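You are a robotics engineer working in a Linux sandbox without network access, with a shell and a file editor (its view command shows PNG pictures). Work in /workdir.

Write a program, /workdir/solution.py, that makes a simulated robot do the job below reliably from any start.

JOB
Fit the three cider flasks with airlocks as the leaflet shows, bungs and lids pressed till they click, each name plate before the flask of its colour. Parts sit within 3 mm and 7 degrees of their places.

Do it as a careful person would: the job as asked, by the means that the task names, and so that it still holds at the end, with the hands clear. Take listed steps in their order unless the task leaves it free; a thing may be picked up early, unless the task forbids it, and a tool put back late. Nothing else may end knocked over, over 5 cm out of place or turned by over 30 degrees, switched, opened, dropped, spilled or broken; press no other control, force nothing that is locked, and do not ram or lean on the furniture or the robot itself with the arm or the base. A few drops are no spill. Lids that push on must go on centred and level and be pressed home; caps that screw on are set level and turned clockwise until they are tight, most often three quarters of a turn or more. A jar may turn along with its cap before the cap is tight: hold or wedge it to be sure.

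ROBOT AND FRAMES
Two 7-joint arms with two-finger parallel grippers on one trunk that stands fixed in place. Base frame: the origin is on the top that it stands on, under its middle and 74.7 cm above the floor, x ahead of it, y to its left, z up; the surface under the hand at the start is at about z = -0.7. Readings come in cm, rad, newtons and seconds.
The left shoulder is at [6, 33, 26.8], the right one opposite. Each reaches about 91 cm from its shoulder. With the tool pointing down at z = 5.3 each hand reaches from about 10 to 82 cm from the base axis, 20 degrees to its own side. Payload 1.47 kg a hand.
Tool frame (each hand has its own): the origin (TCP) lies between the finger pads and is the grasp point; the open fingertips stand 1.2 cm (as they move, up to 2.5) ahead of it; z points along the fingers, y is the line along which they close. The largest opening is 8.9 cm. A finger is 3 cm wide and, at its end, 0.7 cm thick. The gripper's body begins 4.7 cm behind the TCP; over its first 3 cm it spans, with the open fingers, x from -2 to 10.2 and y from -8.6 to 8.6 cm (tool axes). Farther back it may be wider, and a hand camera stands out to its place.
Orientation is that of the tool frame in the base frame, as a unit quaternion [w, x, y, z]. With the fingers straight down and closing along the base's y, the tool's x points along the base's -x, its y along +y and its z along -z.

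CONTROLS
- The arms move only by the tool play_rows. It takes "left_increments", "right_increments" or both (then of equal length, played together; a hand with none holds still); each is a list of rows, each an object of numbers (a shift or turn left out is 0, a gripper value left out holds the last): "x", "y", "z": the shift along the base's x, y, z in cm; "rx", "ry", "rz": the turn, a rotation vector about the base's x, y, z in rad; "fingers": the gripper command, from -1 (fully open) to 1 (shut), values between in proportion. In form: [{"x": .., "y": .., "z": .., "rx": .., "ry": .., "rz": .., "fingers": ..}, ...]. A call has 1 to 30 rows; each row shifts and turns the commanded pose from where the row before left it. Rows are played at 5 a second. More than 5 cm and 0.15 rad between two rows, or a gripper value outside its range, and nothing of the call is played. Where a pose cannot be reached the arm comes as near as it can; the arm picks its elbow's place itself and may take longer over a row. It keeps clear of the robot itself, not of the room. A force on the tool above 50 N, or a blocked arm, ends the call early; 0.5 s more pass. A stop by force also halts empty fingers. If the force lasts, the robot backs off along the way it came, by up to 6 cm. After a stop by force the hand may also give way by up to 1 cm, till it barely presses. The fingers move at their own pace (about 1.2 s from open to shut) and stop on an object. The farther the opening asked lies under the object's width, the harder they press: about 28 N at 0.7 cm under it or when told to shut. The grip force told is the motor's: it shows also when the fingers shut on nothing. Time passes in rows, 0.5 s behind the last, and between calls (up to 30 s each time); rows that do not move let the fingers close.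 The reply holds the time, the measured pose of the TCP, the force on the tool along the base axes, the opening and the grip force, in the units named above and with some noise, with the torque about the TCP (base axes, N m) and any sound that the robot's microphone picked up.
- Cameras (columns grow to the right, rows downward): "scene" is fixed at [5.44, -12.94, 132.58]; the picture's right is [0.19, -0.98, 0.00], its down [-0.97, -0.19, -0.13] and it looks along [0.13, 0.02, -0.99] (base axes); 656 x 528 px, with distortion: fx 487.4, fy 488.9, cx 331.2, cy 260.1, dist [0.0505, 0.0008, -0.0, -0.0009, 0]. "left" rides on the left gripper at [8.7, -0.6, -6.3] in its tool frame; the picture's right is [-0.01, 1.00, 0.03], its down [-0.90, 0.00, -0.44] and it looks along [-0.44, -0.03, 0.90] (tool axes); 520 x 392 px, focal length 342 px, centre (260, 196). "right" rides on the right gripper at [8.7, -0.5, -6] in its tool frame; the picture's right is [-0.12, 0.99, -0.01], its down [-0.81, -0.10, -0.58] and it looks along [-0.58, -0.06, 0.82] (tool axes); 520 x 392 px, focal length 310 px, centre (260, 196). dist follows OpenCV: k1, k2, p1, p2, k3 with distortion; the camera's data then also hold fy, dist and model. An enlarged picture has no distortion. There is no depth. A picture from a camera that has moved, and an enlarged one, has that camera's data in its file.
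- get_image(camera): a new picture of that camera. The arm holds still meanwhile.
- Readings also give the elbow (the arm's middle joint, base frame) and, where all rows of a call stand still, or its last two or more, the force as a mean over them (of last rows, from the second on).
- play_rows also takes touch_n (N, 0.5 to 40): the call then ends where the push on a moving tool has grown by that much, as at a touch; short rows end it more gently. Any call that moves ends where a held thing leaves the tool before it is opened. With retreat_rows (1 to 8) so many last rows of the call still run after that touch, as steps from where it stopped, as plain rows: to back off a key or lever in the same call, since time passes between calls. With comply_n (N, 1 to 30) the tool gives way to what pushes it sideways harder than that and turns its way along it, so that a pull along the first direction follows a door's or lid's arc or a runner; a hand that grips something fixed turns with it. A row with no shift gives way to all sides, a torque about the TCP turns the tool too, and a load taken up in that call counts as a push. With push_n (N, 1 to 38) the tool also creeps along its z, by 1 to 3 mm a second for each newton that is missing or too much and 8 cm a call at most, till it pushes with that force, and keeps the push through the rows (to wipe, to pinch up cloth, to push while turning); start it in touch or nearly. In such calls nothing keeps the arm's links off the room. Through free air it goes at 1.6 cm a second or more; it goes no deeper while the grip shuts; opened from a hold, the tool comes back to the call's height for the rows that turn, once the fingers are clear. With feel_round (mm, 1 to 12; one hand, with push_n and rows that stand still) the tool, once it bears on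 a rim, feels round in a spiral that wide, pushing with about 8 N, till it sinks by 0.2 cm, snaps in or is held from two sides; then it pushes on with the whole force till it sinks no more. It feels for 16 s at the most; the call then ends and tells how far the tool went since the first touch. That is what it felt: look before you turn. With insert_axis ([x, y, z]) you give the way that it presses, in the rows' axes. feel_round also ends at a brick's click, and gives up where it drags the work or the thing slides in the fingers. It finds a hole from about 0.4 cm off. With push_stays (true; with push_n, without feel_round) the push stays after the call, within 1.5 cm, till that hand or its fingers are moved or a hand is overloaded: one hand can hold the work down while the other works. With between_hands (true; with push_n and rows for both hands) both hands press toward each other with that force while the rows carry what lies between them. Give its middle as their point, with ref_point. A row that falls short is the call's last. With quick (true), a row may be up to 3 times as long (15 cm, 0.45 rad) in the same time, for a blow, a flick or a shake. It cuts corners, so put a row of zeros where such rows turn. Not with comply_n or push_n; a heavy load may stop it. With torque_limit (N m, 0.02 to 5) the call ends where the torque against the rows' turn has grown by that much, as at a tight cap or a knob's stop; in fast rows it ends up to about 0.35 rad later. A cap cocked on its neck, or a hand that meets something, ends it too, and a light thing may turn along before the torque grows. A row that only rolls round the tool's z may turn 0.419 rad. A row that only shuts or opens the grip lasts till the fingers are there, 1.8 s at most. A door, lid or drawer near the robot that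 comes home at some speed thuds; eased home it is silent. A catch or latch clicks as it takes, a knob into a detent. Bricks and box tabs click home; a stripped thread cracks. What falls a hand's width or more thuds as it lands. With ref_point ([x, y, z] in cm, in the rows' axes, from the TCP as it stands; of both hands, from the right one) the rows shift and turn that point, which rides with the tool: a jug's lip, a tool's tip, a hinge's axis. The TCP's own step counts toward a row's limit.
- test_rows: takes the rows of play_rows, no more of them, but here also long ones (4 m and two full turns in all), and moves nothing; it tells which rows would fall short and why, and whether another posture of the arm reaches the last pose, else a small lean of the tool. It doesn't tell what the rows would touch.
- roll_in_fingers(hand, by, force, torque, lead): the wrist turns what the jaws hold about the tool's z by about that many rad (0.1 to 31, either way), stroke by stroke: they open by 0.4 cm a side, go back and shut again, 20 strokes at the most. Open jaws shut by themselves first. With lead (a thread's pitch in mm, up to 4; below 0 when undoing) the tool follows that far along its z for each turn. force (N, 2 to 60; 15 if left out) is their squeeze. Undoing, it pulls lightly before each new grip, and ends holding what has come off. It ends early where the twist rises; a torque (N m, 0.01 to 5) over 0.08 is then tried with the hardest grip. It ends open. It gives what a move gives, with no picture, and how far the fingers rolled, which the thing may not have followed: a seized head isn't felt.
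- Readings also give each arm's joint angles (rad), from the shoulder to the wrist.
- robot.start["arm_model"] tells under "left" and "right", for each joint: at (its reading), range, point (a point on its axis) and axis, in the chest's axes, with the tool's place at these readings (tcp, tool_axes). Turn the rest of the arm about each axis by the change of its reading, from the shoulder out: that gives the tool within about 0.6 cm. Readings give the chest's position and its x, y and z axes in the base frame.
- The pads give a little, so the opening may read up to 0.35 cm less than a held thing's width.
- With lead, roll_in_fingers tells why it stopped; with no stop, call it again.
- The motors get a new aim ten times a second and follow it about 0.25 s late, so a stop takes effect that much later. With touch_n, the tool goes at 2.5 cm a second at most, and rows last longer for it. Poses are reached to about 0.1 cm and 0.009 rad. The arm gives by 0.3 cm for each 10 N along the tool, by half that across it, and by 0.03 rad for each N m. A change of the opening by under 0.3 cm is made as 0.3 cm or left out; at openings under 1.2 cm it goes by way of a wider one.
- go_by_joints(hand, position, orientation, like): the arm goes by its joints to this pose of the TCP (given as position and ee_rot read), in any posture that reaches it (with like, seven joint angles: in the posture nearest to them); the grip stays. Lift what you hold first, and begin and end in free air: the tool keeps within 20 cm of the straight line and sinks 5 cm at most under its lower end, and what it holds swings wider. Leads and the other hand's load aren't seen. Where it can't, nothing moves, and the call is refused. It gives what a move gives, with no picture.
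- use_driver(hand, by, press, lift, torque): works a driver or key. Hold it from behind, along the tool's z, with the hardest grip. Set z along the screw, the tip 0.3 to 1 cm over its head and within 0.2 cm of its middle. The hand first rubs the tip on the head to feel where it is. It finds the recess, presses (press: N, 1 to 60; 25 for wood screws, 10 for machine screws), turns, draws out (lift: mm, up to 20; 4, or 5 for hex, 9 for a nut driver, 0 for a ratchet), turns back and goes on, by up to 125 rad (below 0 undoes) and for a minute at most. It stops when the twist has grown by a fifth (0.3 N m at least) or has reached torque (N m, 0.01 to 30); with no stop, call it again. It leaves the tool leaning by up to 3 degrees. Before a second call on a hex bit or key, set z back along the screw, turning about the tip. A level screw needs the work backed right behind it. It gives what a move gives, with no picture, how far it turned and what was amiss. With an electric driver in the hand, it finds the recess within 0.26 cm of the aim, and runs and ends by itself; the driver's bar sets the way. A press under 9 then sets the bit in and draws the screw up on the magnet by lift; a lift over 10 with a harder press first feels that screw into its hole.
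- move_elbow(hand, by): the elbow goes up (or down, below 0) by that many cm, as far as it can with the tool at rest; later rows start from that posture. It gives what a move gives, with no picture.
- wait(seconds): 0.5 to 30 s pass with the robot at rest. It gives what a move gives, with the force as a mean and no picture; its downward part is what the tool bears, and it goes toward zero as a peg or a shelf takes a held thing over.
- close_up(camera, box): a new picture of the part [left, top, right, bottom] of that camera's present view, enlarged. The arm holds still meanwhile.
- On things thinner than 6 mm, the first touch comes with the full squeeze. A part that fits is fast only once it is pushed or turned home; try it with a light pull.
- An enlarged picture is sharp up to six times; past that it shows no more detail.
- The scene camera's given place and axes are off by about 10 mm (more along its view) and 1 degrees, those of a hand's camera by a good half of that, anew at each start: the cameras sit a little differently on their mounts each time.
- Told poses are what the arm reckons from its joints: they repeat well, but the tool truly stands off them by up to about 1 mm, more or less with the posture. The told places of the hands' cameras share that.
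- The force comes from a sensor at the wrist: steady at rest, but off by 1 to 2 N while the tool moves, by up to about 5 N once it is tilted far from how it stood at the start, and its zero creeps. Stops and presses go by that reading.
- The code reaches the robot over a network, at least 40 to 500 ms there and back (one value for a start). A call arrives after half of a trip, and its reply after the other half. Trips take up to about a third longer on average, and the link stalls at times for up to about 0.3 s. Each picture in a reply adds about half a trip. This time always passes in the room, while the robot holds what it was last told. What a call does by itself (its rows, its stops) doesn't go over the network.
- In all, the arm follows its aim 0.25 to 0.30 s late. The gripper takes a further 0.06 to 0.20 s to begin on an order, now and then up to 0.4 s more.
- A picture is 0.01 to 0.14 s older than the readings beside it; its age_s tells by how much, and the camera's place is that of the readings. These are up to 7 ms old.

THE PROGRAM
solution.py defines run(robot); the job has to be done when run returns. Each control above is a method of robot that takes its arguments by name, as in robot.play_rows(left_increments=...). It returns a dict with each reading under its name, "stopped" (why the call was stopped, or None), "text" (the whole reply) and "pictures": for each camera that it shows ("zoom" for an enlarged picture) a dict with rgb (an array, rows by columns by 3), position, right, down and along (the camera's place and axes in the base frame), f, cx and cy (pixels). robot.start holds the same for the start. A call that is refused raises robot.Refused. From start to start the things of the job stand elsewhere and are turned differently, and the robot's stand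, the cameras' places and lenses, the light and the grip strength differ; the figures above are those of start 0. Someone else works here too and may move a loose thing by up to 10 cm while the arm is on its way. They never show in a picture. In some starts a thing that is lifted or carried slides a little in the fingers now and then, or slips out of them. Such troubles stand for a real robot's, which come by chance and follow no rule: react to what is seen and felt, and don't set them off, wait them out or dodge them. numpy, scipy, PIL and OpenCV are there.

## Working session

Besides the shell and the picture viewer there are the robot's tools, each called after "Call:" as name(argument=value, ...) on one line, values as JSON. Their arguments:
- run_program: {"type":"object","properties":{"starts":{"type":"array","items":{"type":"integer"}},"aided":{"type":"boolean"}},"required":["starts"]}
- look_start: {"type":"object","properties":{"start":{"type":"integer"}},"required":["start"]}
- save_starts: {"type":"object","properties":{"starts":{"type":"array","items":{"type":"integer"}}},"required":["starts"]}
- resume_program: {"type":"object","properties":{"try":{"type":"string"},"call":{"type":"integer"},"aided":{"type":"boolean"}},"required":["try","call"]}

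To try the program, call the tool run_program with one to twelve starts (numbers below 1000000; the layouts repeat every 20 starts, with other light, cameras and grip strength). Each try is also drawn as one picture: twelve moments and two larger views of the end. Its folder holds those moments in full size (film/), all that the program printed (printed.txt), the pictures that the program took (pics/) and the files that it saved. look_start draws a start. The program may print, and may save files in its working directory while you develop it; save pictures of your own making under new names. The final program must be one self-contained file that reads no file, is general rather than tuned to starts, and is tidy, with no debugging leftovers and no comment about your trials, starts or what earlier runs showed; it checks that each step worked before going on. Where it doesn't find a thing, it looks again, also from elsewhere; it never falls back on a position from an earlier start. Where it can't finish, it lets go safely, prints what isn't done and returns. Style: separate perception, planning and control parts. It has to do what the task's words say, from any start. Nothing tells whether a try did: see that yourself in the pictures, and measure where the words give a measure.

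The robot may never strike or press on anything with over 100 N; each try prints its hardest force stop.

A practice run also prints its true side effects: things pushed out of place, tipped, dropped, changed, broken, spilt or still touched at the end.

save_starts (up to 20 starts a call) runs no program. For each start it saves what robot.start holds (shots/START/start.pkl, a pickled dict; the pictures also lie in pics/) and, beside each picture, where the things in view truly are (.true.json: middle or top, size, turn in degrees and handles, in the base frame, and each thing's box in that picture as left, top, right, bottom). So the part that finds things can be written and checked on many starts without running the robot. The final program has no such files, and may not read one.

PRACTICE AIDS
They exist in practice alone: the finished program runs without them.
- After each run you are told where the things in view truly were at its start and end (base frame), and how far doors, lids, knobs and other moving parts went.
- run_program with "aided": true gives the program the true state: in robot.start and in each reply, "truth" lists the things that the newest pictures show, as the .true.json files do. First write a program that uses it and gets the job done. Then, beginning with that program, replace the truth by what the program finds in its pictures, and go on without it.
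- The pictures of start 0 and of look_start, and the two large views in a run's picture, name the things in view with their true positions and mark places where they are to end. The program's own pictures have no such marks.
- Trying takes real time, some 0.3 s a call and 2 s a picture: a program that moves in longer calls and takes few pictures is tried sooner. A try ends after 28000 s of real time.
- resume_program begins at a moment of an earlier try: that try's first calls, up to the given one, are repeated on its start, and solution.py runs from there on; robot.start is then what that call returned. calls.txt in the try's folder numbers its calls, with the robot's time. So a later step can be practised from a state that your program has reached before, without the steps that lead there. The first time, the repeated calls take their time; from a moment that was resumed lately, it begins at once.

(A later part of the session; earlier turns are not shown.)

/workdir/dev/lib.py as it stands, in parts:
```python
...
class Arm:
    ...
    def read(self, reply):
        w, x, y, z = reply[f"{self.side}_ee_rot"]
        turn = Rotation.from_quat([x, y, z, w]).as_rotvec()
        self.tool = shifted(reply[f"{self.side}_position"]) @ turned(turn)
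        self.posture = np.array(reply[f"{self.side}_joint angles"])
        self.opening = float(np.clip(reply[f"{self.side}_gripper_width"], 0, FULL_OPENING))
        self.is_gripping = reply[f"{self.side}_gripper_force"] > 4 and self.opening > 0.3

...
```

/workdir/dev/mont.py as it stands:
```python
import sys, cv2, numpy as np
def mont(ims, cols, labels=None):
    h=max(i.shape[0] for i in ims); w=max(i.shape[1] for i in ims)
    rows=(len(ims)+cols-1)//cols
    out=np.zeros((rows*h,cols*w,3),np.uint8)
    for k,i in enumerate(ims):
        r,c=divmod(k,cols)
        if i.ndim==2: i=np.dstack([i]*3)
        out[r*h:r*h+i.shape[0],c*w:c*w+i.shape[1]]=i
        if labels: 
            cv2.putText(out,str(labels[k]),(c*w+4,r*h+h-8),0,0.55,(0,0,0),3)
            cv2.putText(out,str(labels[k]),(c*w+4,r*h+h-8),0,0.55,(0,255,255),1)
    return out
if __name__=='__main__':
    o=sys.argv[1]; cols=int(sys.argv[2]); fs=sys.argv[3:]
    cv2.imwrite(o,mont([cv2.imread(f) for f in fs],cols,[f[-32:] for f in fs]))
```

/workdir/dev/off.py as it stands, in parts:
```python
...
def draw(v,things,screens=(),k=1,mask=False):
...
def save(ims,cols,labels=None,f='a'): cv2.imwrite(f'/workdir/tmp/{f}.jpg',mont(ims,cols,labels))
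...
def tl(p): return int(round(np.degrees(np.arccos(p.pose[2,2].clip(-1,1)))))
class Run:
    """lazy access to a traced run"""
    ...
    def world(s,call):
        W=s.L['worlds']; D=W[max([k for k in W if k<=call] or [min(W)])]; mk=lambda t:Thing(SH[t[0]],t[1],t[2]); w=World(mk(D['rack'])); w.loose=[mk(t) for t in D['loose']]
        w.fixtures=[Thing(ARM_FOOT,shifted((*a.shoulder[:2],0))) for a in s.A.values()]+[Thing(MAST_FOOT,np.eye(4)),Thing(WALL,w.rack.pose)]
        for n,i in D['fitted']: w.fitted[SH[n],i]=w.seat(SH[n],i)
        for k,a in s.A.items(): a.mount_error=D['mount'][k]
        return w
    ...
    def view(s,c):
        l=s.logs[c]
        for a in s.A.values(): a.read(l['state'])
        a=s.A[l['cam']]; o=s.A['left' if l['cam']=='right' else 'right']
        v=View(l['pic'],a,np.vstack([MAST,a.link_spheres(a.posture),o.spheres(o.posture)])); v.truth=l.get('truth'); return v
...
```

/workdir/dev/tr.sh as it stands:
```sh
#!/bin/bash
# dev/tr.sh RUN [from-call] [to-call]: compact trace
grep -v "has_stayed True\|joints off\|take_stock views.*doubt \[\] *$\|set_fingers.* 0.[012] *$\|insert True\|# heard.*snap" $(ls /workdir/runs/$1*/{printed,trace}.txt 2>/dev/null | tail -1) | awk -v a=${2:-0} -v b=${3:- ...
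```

```bash
cd /workdir; cat src/25_finding.py src/27_parts.py | cut -c1-130
```

```text
# ======================================================================================
# Perception: finding the things on the table
# ======================================================================================

MAP_CORNER = np.array([-40.0, -120.0, 0.0])
MAP_SIZE = np.array([170, 240])


@dataclass
class World:
    """What is known of the bench and the things on it."""

    rack: Thing = None
    fixtures: list = field(default_factory=list)
    loose: list = field(default_factory=list)
    fitted: dict = field(default_factory=dict)  # by kind and flask
    losses: list = field(default_factory=list)  # places where something has gone missing

    @property
    def table(self):
        return self.rack.pose[2, 3] if self.rack else -0.5

    def over_bench(self, points):
        """Whether each point is over the bench and clear of its borders."""
        offsets = np.abs(carried(inverse(self.rack.pose), points) - BENCH.middle)
        return np.all(offsets[..., :2] < BENCH.solids[0].half[:2] - 3, axis=-1)

    def bench_grid(self, pitch):
        """Points on the bench, clear of its borders."""
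        (left, front, _), (right, back, _) = BENCH.corners.min(axis=0) + 4, BENCH.corners.max(axis=0) - 4
        x, y = np.meshgrid(np.arange(left, right + 1, pitch), np.arange(front, back + 1, pitch))
        return carried(self.rack.pose, np.stack([x, y, 0 * x], axis=-1))

    def floor_at(self, spot):
        """The height of the bench at a spot, or that of the low thing which stands there."""
        heights = self.table + np.arange(0, 6, 0.1)
        column = spot * (1, 1, 0) + np.outer(heights + 0.05, Z)
        room = np.min([thing.distance(column) for thing in [self.rack, *self.parts(BLOCK, REST)]], axis=0)
        return heights[np.argmax(room > 0)]

    def things(self, but=()):
        known = [self.rack, *self.fixtures, *self.loose, *self.fitted.values()]
        return [thing for thing in known if thing and thing not in but]

    def screens(self):
        """The things that can hide something on the bench."""
        return [thing for thing in self.things() if thing.shape is not WALL]

    def parts(self, *kinds):
        return [thing for thing in self.loose if thing.shape in kinds]

    def missing(self, shape):
        """How many things of a shape have yet to be found."""
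        return (len(FLASK_XS) if shape in AIRLOCK else 1) - sum(thing.shape is shape for thing in self.things())

    def without(self, thing):
        return replace(self, loose=[other for other in self.loose if other is not thing])

    def admit(self, things):
        """Takes in things, in their order, as long as any of their shape are missing."""
        for thing in things:
            if self.missing(thing.shape) and thing not in self.loose:
                self.loose.append(thing)

    def lose(self, thing):
        self.loose = self.without(thing).loose
        self.losses.append(np.append(thing.middle[:2], self.table + 2))

    def has_loss_near(self, spot):
        return any(length(spot - loss) < 20 for loss in self.losses)

    def seat(self, kind, flask):
        """A part of a kind as it is to end up at a flask."""
        return replace(self.rack, shape=kind,
                       pose=self.rack.pose @ shifted(self.rack.scale * np.array([FLASK_XS[flask], *kind.seat])))


def mean_of_views(layers, weights):
    """A weighted mean that fades where no view has any weight."""
    return sum(layer * weight for layer, weight in zip(layers, weights)) / (sum(weights) + np.float32(1))


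def peaks_of(scores, count, apart):
    """Rows and columns of the highest cells that have no higher one near them."""
    tops = np.argwhere((scores >= cv2.dilate(scores, np.ones((apart, apart), np.uint8))) & (scores > 0))
    return tops[np.argsort(-scores[tuple(tops.T)])[:count]]


def edge_map(views, masks, height):
    """The edges that the views agree on at a height, as the cosine and sine of twice their direction."""
    frame, fine, layers, weights = shifted(MAP_CORNER + (-0.25, -0.25, height)), tuple(2 * MAP_SIZE), [], []
    for view, mask in zip(views, masks):
        plan = view.seen_from_above(cv2.GaussianBlur(view.rgb, (0, 0), 1.0), frame, fine, 0.5)
        dx, dy = (cv2.Sobel(plan, -1, *order) / (4 * length(plan) + 160)[..., None] for order in ((1, 0), (0, 1)))
        doubled = np.stack([(dy * dy - dx * dx).sum(axis=2), -2 * (dx * dy).sum(axis=2)], axis=-1)
        doubled /= (length(doubled) + (2 * EDGE_CONTRAST) ** 2)[..., None]
        weight = cv2.erode(view.seen_from_above(mask, frame, fine, 0.5), np.ones((5, 5), np.uint8))
        layers.append(cv2.resize(doubled, tuple(MAP_SIZE), interpolation=cv2.INTER_AREA))
        weights.append(cv2.resize(weight, tuple(MAP_SIZE), interpolation=cv2.INTER_AREA)[..., None])
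    edges = mean_of_views(layers, weights)
    return cv2.GaussianBlur(edges, (0, 0), 0.9) - cv2.GaussianBlur(edges, (0, 0), 3.0)


def outline_matches(model, views, masks, headings=full_circle(72), count=80):
    """Copies of a thing that stands at the origin, put where its level edges agree best with the views."""
    points, tangents = model.edges(model.middle + (0, -20, 300))
    level = np.abs(tangents[:, 2]) < 0.1
    edges = np.hstack([points, tangents])[level]
    tiers = np.round(edges[:, 2] / 1.2)
    maps = {tier: edge_map(views, masks, edges[tiers == tier, 2].mean()) for tier in np.unique(tiers)}
    half, spins, scores = int(length(points[:, :2]).max()) + 2, turned(Z, headings), []
    for spin in spins:
        x, y, _, dx, dy, _ = carried_edges(spin, edges).T
        cells = np.round([y, x]).astype(int) + half
        scores.append(np.zeros(MAP_SIZE[::-1], np.float32))
        doubled = [dx * dx - dy * dy, 2 * dx * dy]
        for (tier, agreed), (channel, wanted) in itertools.product(maps.items(), enumerate(doubled)):
            kernel = np.zeros((2 * half + 1,) * 2, np.float32)
            np.add.at(kernel, tuple(cells), wanted * (tiers == tier))
            scores[-1] += cv2.filter2D(agreed[..., channel], -1, kernel, borderType=cv2.BORDER_CONSTANT)
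    best_spins = np.argmax(scores, axis=0)
    return [replace(model, pose=shifted(MAP_CORNER + (column, row, 0)) @ spins[best_spins[row, column]] @ model.pose)
            for row, column in peaks_of(np.max(scores, axis=0), count, 7)]


def find_rack(views, arms, screens):
    """The rack, with the cameras calibrated on it, or None. Its bench is the top that the arms stand on."""
    for arm in arms:
        arm.mount_error = np.eye(4)
    feet = np.array([arm.shoulder * (1, 1, 0) for arm in arms])
    masks = [view.uncovered(screens) for view in views]
    guesses = [guess for guess in outline_matches(resting(RACK, 1.0, np.eye(4), -0.5), views, masks)
               if Thing(BENCH, guess.pose).distance(feet).max() < 1.5]
    if not guesses:
        return None
    rack, _ = best_fit(guesses[:8], views, screens, sliding(1.2, 0.05, 0.3, 0.04), 2.5)
    rack = calibrate(rack, views, screens)
    return rack if support(rack, views, screens) > 0.5 and share_shown(rack, views, screens) > 0.8 else None


def match_plates(views, world):
    """For each flask, the name plate that has the colour of its band; None if the views leave doubt."""
    rack, normals, tints = world.rack, level_direction(full_circle(36)), []
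    for x in FLASK_XS:
        band = rack.to_world((FLASK_WIDTH / 2 + 0.15) * normals + (x, FLASK_Y, LABEL_HEIGHT))
        colours = []
        for view in views:
            facing = np.sum(unit(view.eye - band) @ rack.pose[:3, :3] * normals, axis=1)
            shown = view.shows(band, [*world.screens(), view.fingers]) & (facing > 0.25)
            colours += list(sampled(view.rgb, view.project(band)[None])[0, shown])
        if len(colours) < 5:
            return None
        tints.append(np.median(tints_of(np.array(colours)), axis=0)[:2])
    misfits = {plates: np.sum(np.subtract(tints, [plate.tint[:2] for plate in plates]) ** 2)
               for plates in itertools.permutations(PLATES)}
    best, second, *_ = sorted(misfits, key=misfits.get)
    return best if misfits[second] - misfits[best] > 0.2 else None


def least_seen(views, world, wanted, tried, hints):
    """A list with the middle of a large part of the bench that the views show less often than wanted, if any.

    Places near the hints come first, then those near the rack.
    """
    grid = world.bench_grid(2.0) + Z
    cells = grid.reshape(-1, 3)
    sights = sum(view.shows(cells, [*world.screens(), view.fingers]) * ramp(length(cells - view.eye), 110, 75)
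                 for view in views)
    need = ramp(sights + np.zeros(len(cells)), wanted, 0) ** 2
    need *= np.min([thing.distance(cells) - 1.5 for thing in world.things()]
                   + [length(cells - spot) - 8 for spot in tried], axis=0) > 0
    scores = need * cv2.GaussianBlur(need.reshape(grid.shape[:2]), (0, 0), 6).ravel()
    chances = 0.01 + ramp(length(cells - world.rack.middle), 70, 45)
    scores *= (scores > 0.04 / wanted) * (chances + sum(10 * ramp(length(cells - hint), 45, 10) for hint in hints))
    return [cells[scores.argmax()]] if scores.any() else []


def is_upright(part):
    return part.pose[2, 2] > 0.8


def turned_over(part, turn):
    """A part turned about its middle, by a rotation given in its own frame."""
    middle = part.scale * part.shape.middle
    return replace(part, pose=part.pose @ shifted(middle) @ turn @ shifted(-middle))


def resting(shape, scale, attitude, floor, spot=(0, 0)):
    """A thing that lies in an attitude on a floor of some height, with its middle over a spot."""
    thing = Thing(shape, attitude, scale)
    x, y = spot[:2] - thing.middle[:2]
    return replace(thing, pose=shifted((x, y, floor - thing.corners[:, 2].min())) @ attitude)


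# ======================================================================================
# Perception: finding the parts
# ======================================================================================

LEAST_LIKENESS = 0.2
GOOD_LIKENESS = 0.38
SURE_LIKENESS = 0.52
MOUTH_DARKNESS = 0.5  # how much darker than its rim the mouth of a bell is at least
WOOD_SPREAD = (0.07, 0.1, 0.45)  # of the bench's tint
REST_ROLLS = turned(X, [0, np.pi / 2])  # the rest stands on its foot or on its side


def on_bench(view, world):
    """The pixels that show where a part can lie, or one that is not known yet."""
    rays = view.rays
    spots = view.eye + rays * ((world.table + 1 - view.eye[2]) / np.minimum(rays[..., 2:], -0.05))
    inside = world.over_bench(spots)
    tall = [thing for thing in world.screens() if thing.shape not in (BLOCK, REST, RACK)]
    return inside & view.uncovered([*tall, replace(world.rack, shape=Shape("flasks", RACK.solids[1:]))])


def colour_chances(view, world):
    """For each kind, the chance that a pixel has its colour and not that of the wood or of anything else."""
    def odds(tint, spread):
        return np.exp(-0.5 * length((tints - np.float32(tint)) / np.float32(spread)) ** 2)

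    if not view.chances:
        tints, bench = view.tints, on_bench(view, world)
        wood = np.median(tints[bench] if bench.mean() > 0.02 else tints.reshape(-1, 3), axis=0)
        against = odds(wood, WOOD_SPREAD) + 0.02
        view.chances = {kind: 1 - against / (against + odds(kind.tint + wood * Z, kind.tint_spread)) for kind in KINDS}
    return view.chances


def likeness(part, views, world):
    """How well the views agree with a part's edges and colour, from 0 to 1."""
    inside, beside = [[0.0]], [[0.0]]
    for view in views:
        chances, seen = colour_chances(view, world)[part.shape], view.uncovered([])
        rim = int(view.zoom(part)) + 2
        inside.append(chances[seen & view.silhouette([part])])
        beside.append(chances[seen & view.silhouette([part], rim) & ~view.silhouette([part], 1)])
    colour = np.concatenate(inside).mean() * ramp(np.concatenate(beside).mean(), 1.1, 0.3)
    return support(part, views, world.things()) * np.sqrt(colour)


def likely_spots(kind, views, masks, world):
    """Places over the bench where the views show a patch of a kind's colour."""
    frame, cells = shifted(MAP_CORNER + (world.table + 0.6 * kind.height) * Z), tuple(2 * MAP_SIZE)
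    patches, weights = [], []
    for view, mask in zip(views, masks):
        plan = view.seen_from_above(colour_chances(view, world)[kind] * mask, frame, cells, 0.5)
        patches.append(np.maximum(cv2.GaussianBlur(plan, (0, 0), 3.0) - 1.5 * cv2.blur(plan, (25, 25)), 0))
        weights.append(view.seen_from_above(mask, frame, cells, 0.5))
    scores = mean_of_views(patches, weights) + 0.3 * np.max(patches, axis=0) - 0.04
    return [carried(frame, (column / 2, row / 2, 0)) for row, column in peaks_of(scores, 12, 9)]


def attitudes(kind):
    """The ways in which a part can rest, in groups that differ in tilt; the upright ones come first."""
    if not kind.is_round:
        return [turned(Z, full_circle(9) / 2), turned(Z, full_circle(3) / 4) @ turned(X, -np.pi / 2)]
    return [turned(Z, full_circle(10 if tilt % 180 else 1)) @ turned(X, -np.radians(tilt)) for tilt in (0, *kind.tilts)]


def best_views(thing, views, world, share=0.6):
    """The three sharpest views that show a good share of a thing."""
    views = sorted(views, key=lambda view: -view.zoom(thing))
    showing = (view for view in views
               if view.shows(thing.corners).any() and share_shown(thing, [view], world.things()) > share)
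    return list(itertools.islice(showing, 3))


def name_upright(plate, views):
    """A fallen plate, turned about its middle so that its name reads the right way up."""
    face = np.mgrid[-1.9:2:0.1, 0:1, -1.9:2:0.1].reshape(3, -1).T
    ink = np.zeros(len(face))
    for view in views:
        points = plate.to_world(face + plate.shape.middle + np.copysign(0.4, plate.to_local(view.eye)[1]) * Y)
        colours = sampled(view.rgb, view.project(points)[None])[0]
        ink += length(colours - np.median(colours, axis=0))
    spins = turned(Y, full_circle(4))
    heights = face @ spins[:, :3, 2].T + plate.shape.middle[2]
    return turned_over(plate, spins[np.argmax(ink @ ramp(np.abs(heights - NAME_HEIGHT), 0.9, 0.3))])


def mouth_at_foot(bell, views):
    """A bell, turned end for end if that puts its foot where the views show its dark mouth."""
    rings, evidence = np.multiply.outer((0.4, 1.1), level_direction(full_circle(16))), 0.0
    for view in views:
        facing = unit(view.eye - bell.middle) @ bell.pose[:3, 2]
        colours = sampled(view.rgb, view.project(bell.to_world(rings + BELL.height * (facing > 0) * Z)))
        middle, rim = np.median(tints_of(colours)[..., 2], axis=1)
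        evidence += facing * ramp(abs(facing), 0.2, 0.5) * (rim - middle - MOUTH_DARKNESS)
    return turned_over(bell, turned(X, np.pi)) if evidence > 0 else bell


def right_way_round(part, views):
    """Settles which end of a part is which, where its outline does not tell."""
    if part.shape is BELL:
        return mouth_at_foot(part, views)
    return part if part.shape.is_round or is_upright(part) else name_upright(part, views)


def accounts(kind, spot, views, world):
    """For each tilt at which a part can rest, the one that best fits the views near a spot, and its likeness."""
    size = world.rack.scale
    views = best_views(resting(kind, size, np.eye(4), world.floor_at(spot), spot), views, world)
    for group in attitudes(kind) if views else ():
        in_block = not kind.is_round and group[0, 2, 2] > 0.5
        floors = {world.table + BLOCK_FLOOR} if in_block else {world.table, world.floor_at(spot)}
        guesses = [resting(kind, size, attitude, floor, spot) for attitude in group for floor in floors]
        part, _ = best_fit(guesses, views, world.things(), sliding(0.9, 0.2 if len(group) > 1 else 0.0))
        if share_shown(part, views, world.things()) > 0.5:
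            part = right_way_round(part, views)
            yield part, likeness(part, views, world)


def propped_up(guesses, views, world):
    """The best account of a part that lies askew on something or leans against it, and its likeness.

    Its height is left as guessed unless there are several views.
    """
    rise = 0.8 * (len(views) > 1)
    raised = [replace(guess, pose=shifted(height * Z) @ guess.pose) for guess in guesses for height in {0, 2 * rise}]
    part, _ = best_fit(raised, views, world.things(), freedom([0.8 * X, 0.8 * Y, rise * Z], 0.25 * np.eye(3)))
    part = right_way_round(part, views)
    return part, likeness(part, views, world) * (part.corners[:, 2].min() > world.table - 0.4)


def part_at(kind, spot, views, world):
    """The part of a kind that the views show near a spot, and its likeness.

    In doubt it stands upright, unless something has gone missing nearby.
    """
    may_have_fallen = world.has_loss_near(spot)
    best, score, guesses = None, 0.0, []
    for part, like in accounts(kind, spot, views, world):
        guesses.append(part)
        if like > (1.3 if best and is_upright(best) and not may_have_fallen else 1.0) * score:
            best, score = part, like
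        if score > SURE_LIKENESS and not may_have_fallen:
            break
    if may_have_fallen and LEAST_LIKENESS / 2 < score < SURE_LIKENESS:
        views = best_views(best, views, world)
        part, like = propped_up(guesses, views, world) if len(views) > 1 else (None, 0.0)
        if like > max(1.3 * score, GOOD_LIKENESS):
            return part, like
    return best, score


def parts_at_seats(kind, views, world):
    """The parts of a kind that lie on seats over which something has been lost, each with its likeness."""
    found = {}
    for flask in range(len(FLASK_XS)):
        seat = world.seat(kind, flask)
        if (kind, flask) not in world.fitted and any(length((seat.middle - loss)[:2]) < 6 for loss in world.losses):
            if seen := best_views(seat, views, world, 0.4):
                part, like = propped_up([seat], seen, world)
                found |= {part: like} if like > LEAST_LIKENESS else {}
    return found


def explained(part, others, views):
    """Whether most of what the views show of a part is accounted for by others."""
    bodies = [view.silhouette([part]) for view in views]
    shared = sum((body & view.silhouette(others)).sum() for body, view in zip(bodies, views))
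    return shared >= 0.45 * np.sum(bodies)


def find_parts(kinds, views, world):
    """The parts of some kinds that the views show besides the known ones, each with its likeness, the surest first."""
    masks = [on_bench(view, world) for view in views]
    found, kept = {}, {}
    for kind in sorted(kinds, key=lambda kind: (not kind.is_round, kind is CUP)):
        found |= parts_at_seats(kind, views, world)
        for spot in likely_spots(kind, views, masks, world):
            if not any(like > SURE_LIKENESS and length(part.middle - spot) < 2.5 for part, like in found.items()):
                part, like = part_at(kind, spot, views, world)
                if like > LEAST_LIKENESS:
                    found[part] = like
    for part in sorted(found, key=found.get, reverse=True):
        if not explained(part, [*kept, *world.parts(*KINDS)], best_views(part, views, world, 0.4)):
            kept[part] = found[part]
    return kept


def furniture_guesses(shape, views, world):
    """Poses in which the leaflet, the block or the rest might stand."""
    size = world.rack.scale
    if shape is BLOCK:
        return [Thing(BLOCK, at_level(plate.pose, world.table) @ shifted(slot * size * X), size)
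                for plate in world.parts(*PLATES) if is_upright(plate) for slot in BLOCK_SLOTS]
    if shape is LEAFLET:
        masks = [view.uncovered(world.screens()) for view in views]
        model = resting(LEAFLET, 1.0, world.rack.pose, world.table)
        guesses = outline_matches(model, views, masks, np.radians(np.arange(-30, 31, 3)))
    else:
        masks = [on_bench(view, world) & view.uncovered(world.screens()) for view in views]
        models = [resting(REST, size, roll, world.table) for roll in REST_ROLLS]
        guesses = itertools.chain(*zip(*(outline_matches(model, views, masks) for model in models)))
    return [guess for guess in guesses if world.over_bench(0.7 * guess.corners + 0.3 * guess.middle).all()][:10]


def rests_around(rest, world):
    """Guesses all round a match for the rest, which may have been made on its shadow or on the wrong holes."""
    heading = turned(Z, np.arctan2(rest.pose[1, 0], rest.pose[0, 0]))
    return [resting(REST, rest.scale, heading @ roll, world.table, rest.middle + carried(heading, (along, across, 0)))
            for roll in REST_ROLLS for along in (-6.6, -3.3, 0, 3.3, 6.6) for across in (-4, -2, 0, 2, 4)]


def overlap(thing, other):
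    return min(other.distance(thing.corners).min(), thing.distance(other.corners).min()) < -1


def contrast(thing, view):
    """How much a thing's tint differs from that of the wood round it, in units of the wood's own spread."""
    body, halo = view.silhouette([thing]), view.silhouette([thing], int(2 * view.zoom(thing)) + 1)
    return length((np.median(view.tints[body], axis=0) - np.median(view.tints[halo & ~body], axis=0)) / WOOD_SPREAD)


def best_furniture(guesses, views, world):
    """The guess that fits best, with its likeness. A single sight counts less, as does the colour of the wood."""
    found, screens = {}, world.screens()
    for guess in guesses:
        is_leaflet = guess.shape is LEAFLET
        if seen := best_views(guess, views, world, 0.3 if is_leaflet else 0.5):
            thing, score = best_fit([guess], seen, screens, sliding(1.2, 0.05, growth=0.04 * is_leaflet), 1.5)
            if not any(overlap(thing, other) for other in screens):
                stands_out = ramp(np.mean([contrast(thing, view) for view in seen]), 0.3, 0.6)
                found[thing] = score * (0.7 if is_leaflet or len(seen) == 1 else 0.7 + 0.3 * stands_out)
    return dict(sorted(found.items(), key=lambda pair: -pair[1])[:1])


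def find_furniture(shape, views, world):
    """The best match for the leaflet, the block or the rest, with its likeness."""
    found = best_furniture(furniture_guesses(shape, views, world), views, world)
    return best_furniture([*found, *rests_around(*found, world)], views, world) if found and shape is REST else found


def take_stock(world, views):
    """Adds to the world what the views surely show. Returns the doubtful things, the likeliest first."""
    found = {}
    for shapes in ([LEAFLET], KINDS, [BLOCK], [REST]):
        if wanted := [shape for shape in shapes if world.missing(shape)]:
            found |= find_parts(wanted, views, world) if shapes is KINDS else find_furniture(*wanted, views, world)
            world.admit([thing for thing, like in found.items() if like > GOOD_LIKENESS])
    return [thing for thing in sorted(found, key=found.get, reverse=True) if found[thing] <= GOOD_LIKENESS]
```

```bash
cd /workdir/dev; ./tr.sh 051_start214 | cut -c1-260 | head -50; cat off.py | head -120
```

```text
 4 8 calibrate [36.84 -26.56 -0.18] 0.990 0.69 
 4 8 find_rack rack@[36.84 -26.56 8.58]/0 (2s)
 7 16 look_at [36.84 -26.56 8.58] 
 10 19 look_at [36.84 -26.56 8.58] 
 12 22 look_at [36.84 -26.56 8.58] 
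 14 26 look_at [36.84 -26.56 8.58] 
 18 33 look_at [36.84 -26.56 8.58] 
 20 36 look_at [36.84 -26.56 8.58] 
 22 38 look_at [36.84 -26.56 8.58] 
 24 43 look_at [36.84 -26.56 8.58] 
 24 43 calibrate [36.88 -26.74 -0.7] 1.005 0.70 
 24 43 match_plates [red yellow green] 
 24 43 take_stock views 10 missing [] doubt [cup@[63.1 -5.03 3.26]/164 lid@[46.75 -43.29 0.55]/0] (28s)
 32 93 sink 6.0 -> 0.21 c0 
 34 97 calibrate [36.86 -26.72 -0.49] 0.993 0.69 
 34 97 ==== right yellow@[48.64 -69.69 2.39]/0 w0.8 tilt 15->15 seat False (2s)
 38 107 follow_up yellow@[48.49 -69.68 2.39]/0 err[-0.01 -0.08 -0.01]/0 s0.67 l0.67
 43 117 set_fingers -0.38 -> 0.81 27.7 
 50 130 find_held moved [0. 0. 0.] 0.0deg err[0.03 -0.13 -0.02]/0 
 52 134 sink 4.0 -> 0.01 c0 
 56 141 ==== left yellow@[66.1 -20.62 1.79]/0 w0.8 tilt 38->38 seat True (3s)
 63 157 follow_up yellow@[66.12 -20.53 1.79]/0 s1.00 l0.56
 68 167 set_fingers -0.41 -> 0.81 28.1 
 75 182 sink 4.0 -> 0.05 c0 
 78 186 set_fingers -0.41 -> 0.81 27.8 
 79 186 find_standing moved [-0.02 -0.01 0.] 
 79 186 rack_offset [-0.15 0.09 0.] 
 83 191 sink 4.0 -> 0.75 c0 
 84 193 sink 8.0 -> 0.00 c0 
 84 193 insert_edge_on True c0 
 85 195 sink 8 -> -0.01 c0 
 89 200 rack_offset [-0.18 0.11 0.] 
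 89 200 find_seated [0.05 -0.13 0.]/0 
 90 202 ==== None 
 94 210 look_at [46.05 -54.13 1.51] 
 96 213 look_at [46.05 -54.13 1.51] 
 98 216 look_at [56.29 -80.55 0.51] 
 100 220 look_at [62.97 -27.12 0.51] 
 103 227 look_at [16.81 -43.66 0.51] 
 105 230 look_at [24.5 -26.43 0.51] 
 107 234 look_at [20.08 -81.57 0.51] 
 111 241 look_at [36.52 17.65 0.51] 
 116 252 look_at [56.19 -22.01 0.51] 
 118 256 look_at [85.49 -58.3 0.51] 
 121 263 look_at [3.68 7.01 0.51] 
 126 275 look_at [61.67 11.07 0.51] 
 129 283 look_at [18.14 19.13 0.51] 
 134 293 look_at [85.54 -44.16 0.51] 
 136 297 look_at [28.28 -82.45 0.51] 
 140 306 look_at [60.57 18.99 0.51] 
import sys,pickle,time,glob,re; sys.path.insert(0,'/workdir/dev')
from lib import *
import lib
from mont import mont
np.set_printoptions(suppress=True,precision=2,linewidth=170)
def load(run,sel=None):
    L=pickle.load(open(run+'/log.pkl','rb')); A={s:Arm(s,L['start']) for s in('left','right')}; V=[]; T={}
    for i,l in enumerate(L['log']):
        if sel is not None and i not in sel: continue
        for a in A.values(): a.read(l['state'])
        a=A[l['cam']]; o=A['left' if l['cam']=='right' else 'right']
        v=View(l['pic'],a,np.vstack([MAST,a.link_spheres(a.posture),o.spheres(o.posture)])); v.tag=l['tag']; v.truth=l.get('truth'); v.state=l['state']; V.append(v)
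        for t in l.get('truth') or []: T[t['name'],tuple(np.round(t['centre'][:2]))]=t
    return A,V,list(T.values())
def draw(v,things,screens=(),k=1,mask=False):
    im=cv2.resize(v.rgb[...,::-1].astype(np.uint8),None,fx=k,fy=k,interpolation=cv2.INTER_CUBIC if k>1 else cv2.INTER_AREA)
    if mask: cv2.drawContours(im,cv2.findContours(cv2.resize(np.uint8(np.isfinite(v.robot_distance)),None,fx=k,fy=k),1,1)[0],-1,(255,255,0),1)
    for t in things:
        if t is None: continue
        if not any(s.spacing for s in t.shape.solids): P=t.to_world(np.linspace((-100,0,0),(100,0,0),200))
        else: P,_=t.edges(v.eye)
        P=P[v.shows(P,[s for s in screens if s is not t])]
        for u in (v.project(P)+.5)*k-.5: cv2.circle(im,tuple(np.int32(u*16).tolist()),12 if k>1 else 8,(255,0,255),-1,cv2.LINE_AA,4)
    return im
def crop(v,t,things,size=200,screens=()):
    c=v.project(t.middle); r=max(12,1.35*t.radius*v.focal/length(t.middle-v.eye)); k=size/2/r
    M=np.array([[k,0,size/2-k*c[0]],[0,k,size/2-k*c[1]]]); im=cv2.warpAffine(v.rgb[...,::-1].astype(np.uint8),M,(size,size),flags=cv2.INTER_CUBIC)
    for t in things:
        P,_=t.edges(v.eye); P=P[v.shows(P,[s for s in (*screens,v.fingers) if s.shape is not t.shape])]
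        for u in v.project(P)@M[:,:2].T+M[:,2]: cv2.circle(im,tuple(np.int32(u*16).tolist()),10,(255,0,255),-1,cv2.LINE_AA,4)
    return im
def err(a): s,t=difference(np.eye(4),a.mount_error); return np.r_[s,np.degrees(t)]
def yaw(t): return np.degrees(np.arctan2(t.pose[1,0],t.pose[0,0]))
def save(ims,cols,labels=None,f='a'): cv2.imwrite(f'/workdir/tmp/{f}.jpg',mont(ims,cols,labels))
NAMES={'airlock cup':CUP,'airlock bell':BELL,'rubber bung':BUNG,'airlock lid':LID,'red name plate':PLATES[0],'yellow name plate':PLATES[1],'green name plate':PLATES[2],'slotted block':BLOCK,'airlock rest':REST}
SCALES={0:1.065,1:.923,2:.981,3:.959,4:1.013,5:1.032,6:.933,7:.928,8:.959,9:1.076,10:.928,11:1.004,12:.946,13:1.047,14:1.0,15:1.043,16:1.0,17:.975,18:.969,19:1.004}
def true_things(T,s):
    out=[]
    for t in T:
        if t['name'] in NAMES and t['tilt']<3:
            out.append(Thing(NAMES[t['name']],shifted((*t['centre'][:2],t['foot_top_z'][0]))@turned(Z,np.radians(t['yaw'])),s))
    return out
def surveys(): return sorted(glob.glob('/workdir/runs/01[234]_*'),key=lambda r:int(r.split('start')[-1])%20)
def thing_of(t,s,table):
    n=t['name']; Y_=turned(Z,np.radians(t['yaw']))
    if n=='leaflet': return Thing(LEAFLET,shifted((*t['centre'][:2],table))@Y_@shifted((0,-t['size'][1]/2,0)),t['size'][0]/43)
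    sh=NAMES[n]
    return Thing(sh,shifted(t['centre'])@Y_@turned(X,np.radians(t['tilt']))@shifted(-s*sh.middle),s)
def true_world(n,run=None):
    A,V,T=load(run or surveys()[n]); P,s,E=pickle.load(open('/workdir/data/racks.pkl','rb'))[n]
    for k in A: A[k].mount_error=E[k]
    w=World(Thing(RACK,P,s)); w.fixtures=[Thing(WALL,P),Thing(MAST_FOOT,np.eye(4))]+[Thing(ARM_FOOT,shifted((*a.shoulder[:2],0))) for a in A.values()]
    dz=w.table-np.median([t['foot_top_z'][0] for t in T if 'plate' not in t['name']])
    for t in T:
        th=thing_of(t,s,w.table-dz); th.pose=shifted(dz*Z)@th.pose; w.loose.append(th)
    return w,A,V
def tilt(g): return int(round(np.degrees(np.arccos(np.clip(-g.pose[2,2],-1,1))*(1 if g.pose[2,0]<0 else -1))))
SH={s.name:s for s in (RACK,BLOCK,REST,LEAFLET,ARM_FOOT,WALL,*KINDS)}
def full_world(n):
    """true world, completed by found furniture and the found direction of lying cups"""
    w,A,V=true_world(n)
    for name,P,s in pickle.load(open(f'/workdir/data/found{n}.pkl','rb')):
        t=Thing(SH[name],P,s)
        if t.shape not in KINDS and w.missing(t.shape) and (n,t.shape)!=(14,REST): w.loose.append(t)
        for p in w.parts(CUP):
            if t.shape is CUP and not is_upright(p) and length(p.middle-t.middle)<1.5 and p.pose[:3,2]@P[:3,2]<0: p.pose=shifted(p.middle)@turned(Z,np.pi)@shifted(-p.middle)@p.pose
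    for a in A.values(): a.parking=parking(w,a)
    return w,A,V
SH[MAST_FOOT.name]=MAST_FOOT
def replay(run,call):
    """world as last dumped before a call, the arms, and the views by call number"""
    run=glob.glob(f'/workdir/runs/{run}*')[0]; L=pickle.load(open(run+'/log.pkl','rb')); A,V,_=load(run); W=L['worlds']; D=W[max([k for k in W if k<=call] or [min(W)])]
    mk=lambda t:Thing(SH[t[0]],t[1],t[2]); w=World(mk(D['rack'])); w.loose=[mk(t) for t in D['loose']]
    w.fixtures=[Thing(ARM_FOOT,shifted((*a.shoulder[:2],0))) for a in A.values()]+[Thing(MAST_FOOT,np.eye(4)),Thing(WALL,w.rack.pose)]
    for n,i in D['fitted']: w.fitted[SH[n],i]=w.seat(SH[n],i)
    st=[c[2] for c in L['calls'][:call] if 'left_position' in c[2]][-1]
    for k,a in A.items(): a.mount_error=D['mount'][k]; a.parking=parking(w,a); a.read(st)
    return w,A,{int(v.tag[1:]):v for v in V},L
def calls(L,a,b):
    for i in range(a,b+1):
        n,k,r=L['calls'][i-1]
        if n=='get_image' or isinstance(r,str): print(i,n,r if isinstance(r,str) else ''); continue
        h=k.get('hand') or ('left' if 'left_increments' in k else 'right'); rows=k.get(h+'_increments',[])
        print(i,n[:4],h[0],len(rows),np.array([sum(x.get(c,0) for x in rows) for c in 'xyz']),{a:b for a,b in k.items() if a in('touch_n','push_n')},'t',r['t'],r[h+'_position'],'F',r[h+'_force'],'w',r[h+'_gripper_width'],r[h+'_gripper_force'],(r['stopped'] or '')[:90],r.get('heard',''))
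def tl(p): return int(round(np.degrees(np.arccos(p.pose[2,2].clip(-1,1)))))
class Run:
    """lazy access to a traced run"""
    def __init__(s,run):
        s.dir=glob.glob(f'/workdir/runs/{run}*')[0]; s.L=L=pickle.load(open(s.dir+'/log.pkl','rb')); s.txt=open((glob.glob(s.dir+'/trace.txt')+[s.dir+'/printed.txt'])[0]).read()
        s.A={k:Arm(k,L['start']) for k in('left','right')}; s.logs={int(l['tag'][1:]):l for l in L['log']}
    def world(s,call):
        W=s.L['worlds']; D=W[max([k for k in W if k<=call] or [min(W)])]; mk=lambda t:Thing(SH[t[0]],t[1],t[2]); w=World(mk(D['rack'])); w.loose=[mk(t) for t in D['loose']]
        w.fixtures=[Thing(ARM_FOOT,shifted((*a.shoulder[:2],0))) for a in s.A.values()]+[Thing(MAST_FOOT,np.eye(4)),Thing(WALL,w.rack.pose)]
        for n,i in D['fitted']: w.fitted[SH[n],i]=w.seat(SH[n],i)
        for k,a in s.A.items(): a.mount_error=D['mount'][k]
        return w
    def arms(s,call):
        w=s.world(call); st=[c[2] for c in s.L['calls'][:call] if 'left_position' in c[2]][-1]
        for a in s.A.values(): a.parking=parking(w,a); a.read(st)
        return list(s.A.values())
    def view(s,c):
        l=s.logs[c]
        for a in s.A.values(): a.read(l['state'])
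        a=s.A[l['cam']]; o=s.A['left' if l['cam']=='right' else 'right']
        v=View(l['pic'],a,np.vstack([MAST,a.link_spheres(a.posture),o.spheres(o.posture)])); v.truth=l.get('truth'); return v
    def pics(s,cs,cols=3,k=.8): save([cv2.resize(s.logs[c]['pic']['rgb'][...,::-1],None,fx=k,fy=k,interpolation=cv2.INTER_AREA) for c in cs],cols,cs)
    def lines(s,name): return [(int(m[1]),SH[m[2]],np.array(m[3].split(),float),int(m[4])) for m in re.finditer(rf'^ *(\d+) +\d+ {name} (.*?)@\[(.*?)\]/(\d+)',s.txt,re.M)]
```

```bash
cd /workdir/dev; ./tr.sh 051_start214 | cut -c1-220 | grep -v look_at | sed -n 24,50p; cat > t7.py <<'E'
from off import *
R=Run('051_start214')
for c in (34,56,90):
    w=R.world(c); print(c,[(t.shape.name[:6],np.round(t.middle,1).tolist(),tl(t)) for t in w.loose])
print(open(R.dir+'/printed.txt').read()[:2000])
ims=[]
w=R.world(34)
for c in sorted(R.logs)[:10]:
    ims.append(draw(R.view(c),w.loose,k=0.9))
save(ims,4,sorted(R.logs)[:10])
T={}
for c in sorted(R.logs)[:10]:
    for t in R.logs[c].get('truth') or []: T[t['name'],tuple(np.round(t['centre']))]=t
for k in T: print(k)
E
python t7.py
```

```text
 89 200 rack_offset [-0.18 0.11 0.] 
 89 200 find_seated [0.05 -0.13 0.]/0 
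 90 202 ==== None 
 142 310 ==== None (3s)
 146 318 take_stock views 2 missing [('red', 1), ('green', 1)] doubt [red@[47.71 -54.18 5.62]/90] 
 148 322 take_stock views 3 missing [('red', 1), ('green', 1)] doubt [red@[47.71 -54.18 5.62]/90] 
 150 325 take_stock views 4 missing [('red', 1), ('green', 1)] doubt [red@[47.71 -54.18 5.62]/90] 
 152 328 take_stock views 5 missing [('red', 1), ('green', 1)] doubt [green@[46.62 -61.96 2.39]/0] 
 194 420 ==== None 
 256 539 ==== None 
 256 539 ==== left bung@[10.93 -15.31 1.02]/0 w4.0 tilt 15->15 seat True 
 261 553 follow_up bung@[10.89 -15.33 1.02]/0 s1.00 l0.51
 266 562 set_fingers 2.52 -> 3.60 28.0 
 273 572 find_held moved [0.12 0.01 0.15] 0.1deg 
 273 572 rack_offset [-0.05 0.15 -0.19] 
 276 576 sink 4.0 -> 1.15 c0 
 277 578 sink 8.0 -> 0.94 c0 
 # stop 278 stopped in row 10 (left hand): it sank and bears again, or is held from two sides
 282 595 ==== right bung@[65.63 -40.37 1.02]/0 w4.0 tilt 0->0 seat True 
 288 610 follow_up bung@[65.44 -40.5 1.02]/0 err[0.04 -0.2 0.02]/0 s1.00 l0.54
 290 614 has_stayed False 
Setback: the bung has been moved.
 344 727 ==== right bung@[73.58 -44.02 1.02]/0 w4.0 tilt 0->0 seat True 
 348 735 follow_up bung@[73.7 -44.13 1.02]/0 err[0.1 -0.23 0.02]/0 s1.00 l0.49
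 353 746 set_fingers 2.52 -> 3.68 27.5 
 360 755 find_held moved [0.12 0.09 0.1] 0.2deg 
 360 755 rack_offset [-0.06 -0.06 -0.06] 
34 [('leafle', [68.5, 17.3, 13.5], 0), ('bung', [32.4, -62.3, 1.0], 0), ('bung', [10.9, -15.3, 1.0], 0), ('cup', [45.7, 8.4, 3.4], 0), ('bell', [39.5, 3.2, 1.3], 0), ('bell', [50.1, -22.6, 1.3], 0), ('lid', [47.7, -0.9, 0.7], 0), ('lid', [54.4, -46.4, 0.7], 0), ('cup', [44.4, 27.2, 3.4], 0), ('lid', [41.5, 17.4, 0.7], 0), ('cup', [19.1, 17.0, 3.4], 0), ('bell', [52.9, -35.3, 1.3], 0), ('bung', [65.6, -40.4, 1.0], 0), ('red na', [46.1, -54.1, 2.4], 0), ('yellow', [48.6, -69.7, 2.4], 0), ('green ', [47.3, -61.7, 2.4], 0), ('slotte', [47.2, -62.0, 0.3], 0), ('airloc', [48.3, -60.7, 2.3], 90)]
56 [('leafle', [68.5, 17.3, 13.5], 0), ('bung', [32.7, -62.7, 1.0], 0), ('bung', [10.9, -15.3, 1.0], 0), ('cup', [45.7, 8.4, 3.4], 0), ('bell', [39.5, 3.2, 1.3], 0), ('bell', [50.1, -22.6, 1.3], 0), ('lid', [47.7, -0.9, 0.7], 0), ('lid', [54.4, -46.4, 0.7], 0), ('cup', [44.4, 27.2, 3.4], 0), ('lid', [41.5, 17.4, 0.7], 0), ('cup', [19.1, 17.0, 3.4], 0), ('bell', [52.9, -35.3, 1.3], 0), ('bung', [65.6, -40.4, 1.0], 0), ('red na', [46.1, -54.1, 2.4], 0), ('green ', [47.3, -61.7, 2.4], 0), ('slotte', [47.2, -62.0, 0.3], 0), ('airloc', [48.3, -60.7, 2.3], 90), ('yellow', [66.1, -20.6, 1.8], 0)]
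90 [('leafle', [68.5, 17.3, 13.5], 0), ('bung', [32.7, -62.7, 1.0], 0), ('bung', [10.9, -15.3, 1.0], 0), ('cup', [45.7, 8.4, 3.4], 0), ('bell', [39.5, 3.2, 1.3], 0), ('bell', [50.1, -22.6, 1.3], 0), ('lid', [47.7, -0.9, 0.7], 0), ('lid', [54.4, -46.4, 0.7], 0), ('cup', [44.4, 27.2, 3.4], 0), ('lid', [41.5, 17.4, 0.7], 0), ('cup', [19.1, 17.0, 3.4], 0), ('bell', [52.9, -35.3, 1.3], 0), ('bung', [65.6, -40.4, 1.0], 0), ('red na', [46.1, -54.1, 2.4], 0), ('green ', [47.3, -61.7, 2.4], 0), ('slotte', [47.2, -62.0, 0.3], 0), ('airloc', [48.3, -60.7, 2.3], 90)]
Setback: the bung has been moved.
Not done: the name plate of the left flask, the name plate of the right flask.

('airlock cup', (np.float64(46.0), np.float64(8.0), np.float64(3.0)))
('airlock bell', (np.float64(39.0), np.float64(3.0), np.float64(1.0)))
('red name plate', (np.float64(46.0), np.float64(-54.0), np.float64(2.0)))
('airlock cup', (np.float64(44.0), np.float64(27.0), np.float64(3.0)))
('airlock bell', (np.float64(53.0), np.float64(-35.0), np.float64(1.0)))
('yellow name plate', (np.float64(48.0), np.float64(-70.0), np.float64(2.0)))
('airlock cup', (np.float64(19.0), np.float64(17.0), np.float64(3.0)))
('airlock bell', (np.float64(50.0), np.float64(-22.0), np.float64(1.0)))
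('green name plate', (np.float64(47.0), np.float64(-62.0), np.float64(2.0)))
('rubber bung', (np.float64(32.0), np.float64(-62.0), np.float64(1.0)))
('airlock lid', (np.float64(41.0), np.float64(17.0), np.float64(1.0)))
('rubber bung', (np.float64(65.0), np.float64(-40.0), np.float64(1.0)))
('airlock lid', (np.float64(48.0), np.float64(-1.0), np.float64(1.0)))
('rubber bung', (np.float64(11.0), np.float64(-15.0), np.float64(1.0)))
('airlock lid', (np.float64(54.0), np.float64(-46.0), np.float64(1.0)))
('slotted block', (np.float64(47.0), np.float64(-62.0), np.float64(0.0)))
```

View /workdir/tmp/a.jpg

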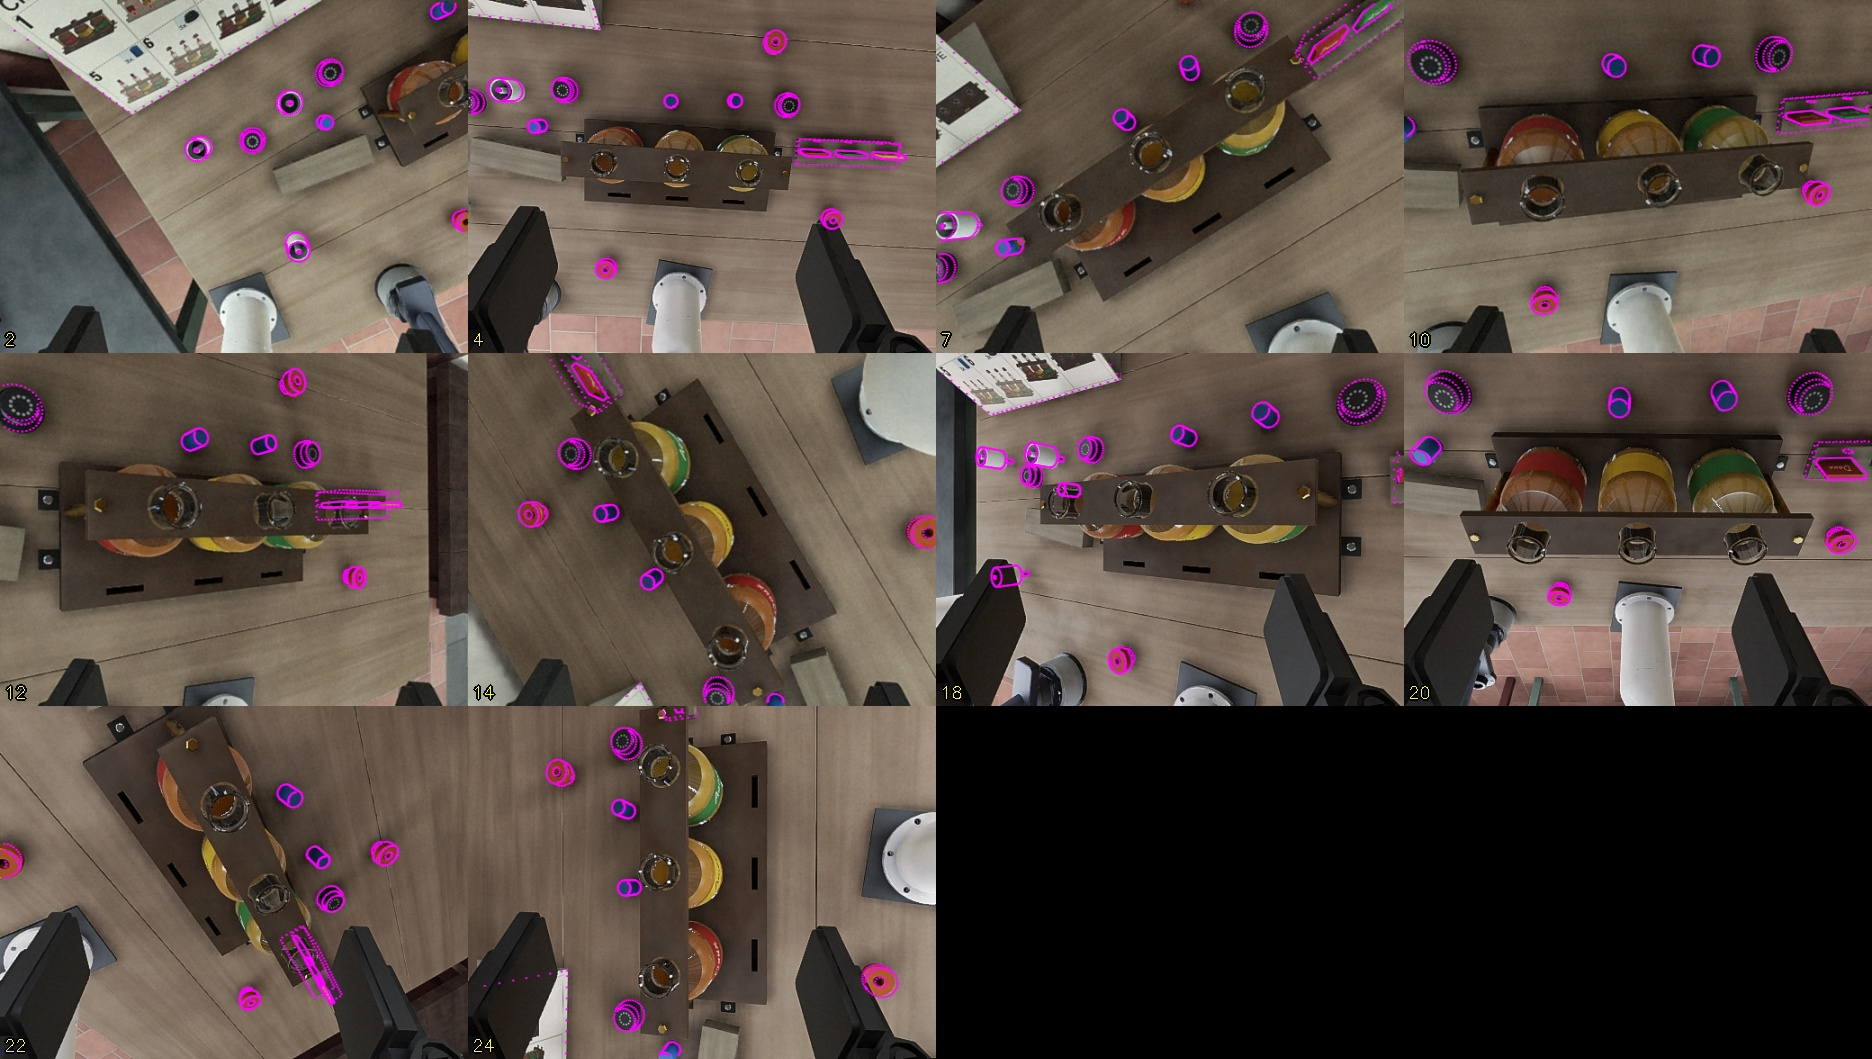

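```bash
cd /workdir/dev; ./tr.sh 051_start201 265 440 | cut -c1-200 | grep -v look_at | head -70
```

```text
 267 486 follow_up cup@[55.69 42.44 2.86]/0 err[0.09 -0.06 0.06]/0 s1.00 l0.48
 272 495 set_fingers 3.03 -> 3.68 17.1 
 # stop 275 stopped in row 5 (left hand): the held thing left the tool
 # heard 275 thud
Setback: the cup has left the fingers.
 281 508 take_stock views 2 missing [] doubt [cup@[78.03 9. 1.18]/90] (3s)
 282 513 ==== left cup@[66.68 40.52 1.18]/90 w3.8 tilt 15->75 seat True 
 287 521 follow_up cup@[66.8 40.6 1.18]/90 err[-0.1 0.1 -0.02]/90 s1.00 l0.63
Setback: the left hand is held up 0.6 cm from its aim.
 290 528 ==== left cup@[66.8 40.6 1.18]/90 w3.8 tilt 41->60 seat True 
 295 536 follow_up cup@[66.39 41.14 1.18]/90 err[-0.11 0.24 -0.02]/90 s1.00 l0.75
Setback: the left hand is held up 0.5 cm from its aim.
 307 552 take_stock views 2 missing [] doubt [bell@[116.88 14.47 0.39]/90] 
 309 556 ==== left cup@[66.39 41.14 1.18]/90 w3.8 tilt 41->60 seat True 
 314 566 follow_up cup@[66.36 41.07 1.18]/90 err[-0.14 0.17 -0.02]/90 s1.00 l0.77
Setback: the left hand is held up 0.6 cm from its aim.
 327 586 ==== left cup@[66.36 41.07 1.18]/90 w3.8 tilt 15->75 seat True 
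 331 595 follow_up cup@[66.32 41.03 1.18]/90 err[-0.18 0.13 -0.02]/90 s1.00 l0.69
Setback: the left hand is held up 2.9 cm from its aim.
 336 603 ==== left cup@[66.32 41.03 1.18]/90 w3.8 tilt 15->75 seat True 
 341 613 follow_up cup@[66.35 41.02 1.18]/90 err[-0.15 0.12 -0.02]/90 s1.00 l0.70
Setback: the left hand is held up 2.9 cm from its aim.
 346 621 ==== left cup@[66.35 41.02 1.18]/90 w3.8 tilt 15->75 seat True (2s)
 351 632 follow_up cup@[66.49 40.83 1.18]/90 err[-0.01 -0.07 -0.02]/90 s1.00 l0.50
Setback: the left hand is held up 2.9 cm from its aim.
 356 640 ==== left cup@[66.49 40.83 1.18]/90 w3.8 tilt 0->90 seat True (2s)
 360 650 follow_up cup@[66.34 40.99 1.18]/90 err[-0.16 0.09 -0.02]/90 s1.00 l0.65
Setback: the left hand is held up 3.0 cm from its aim.
 365 658 ==== left cup@[66.34 40.99 1.18]/90 w3.8 tilt 15->90 seat True (2s)
 369 665 follow_up cup@[66.34 41.01 1.18]/90 err[-0.16 0.11 -0.02]/90 s1.00 l0.71
 374 674 set_fingers 3.03 -> 3.77 21.3 
 382 686 find_held moved [-0.07 -0.17 0.15] 0.1deg err[-0.18 0.02 -0.05]/0 
 382 686 rack_offset [-0.18 -0.03 0.1] 
 385 692 sink 4.0 -> -0.18 c3 
 386 694 sink 12 -> -0.02 c3 
 390 697 rack_offset [-0.14 -0.09 0.04] 
 390 697 find_seated [0. -0.05 -0.]/0 err[-0.01 0.02 0.06]/0 
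 391 699 ==== None (2s)
 396 708 take_stock views 2 missing [] doubt [cup@[117.7 21.93 2.88]/164 cup@[100.88 24.73 2.86]/0] (2s)
 398 714 ==== left bell@[65.82 58.24 0.9]/0 w2.3 tilt 0->0 seat True 
 402 720 follow_up bell@[65.72 58.4 0.9]/0 err[-0.08 0.1 0.]/0 s1.00 l0.58
 407 729 set_fingers 1.58 -> 2.28 21.6 
 414 739 find_held moved [0.01 -0.13 0.05] 0.0deg err[0.03 0.19 0.03]/1 
 414 739 rack_offset [0.06 0.14 0.] 
 432 757 centre [0.06 -0.02 0.06] 
 436 761 rack_offset [0.07 0.16 -0.] 
 436 761 find_seated [-0.05 -0.08 -0.]/0 err[-0.04 -0. 0.06]/0 
 437 762 ==== left bell@[72.72 32.07 0.9]/0 w2.3 tilt 0->0 seat True 
```

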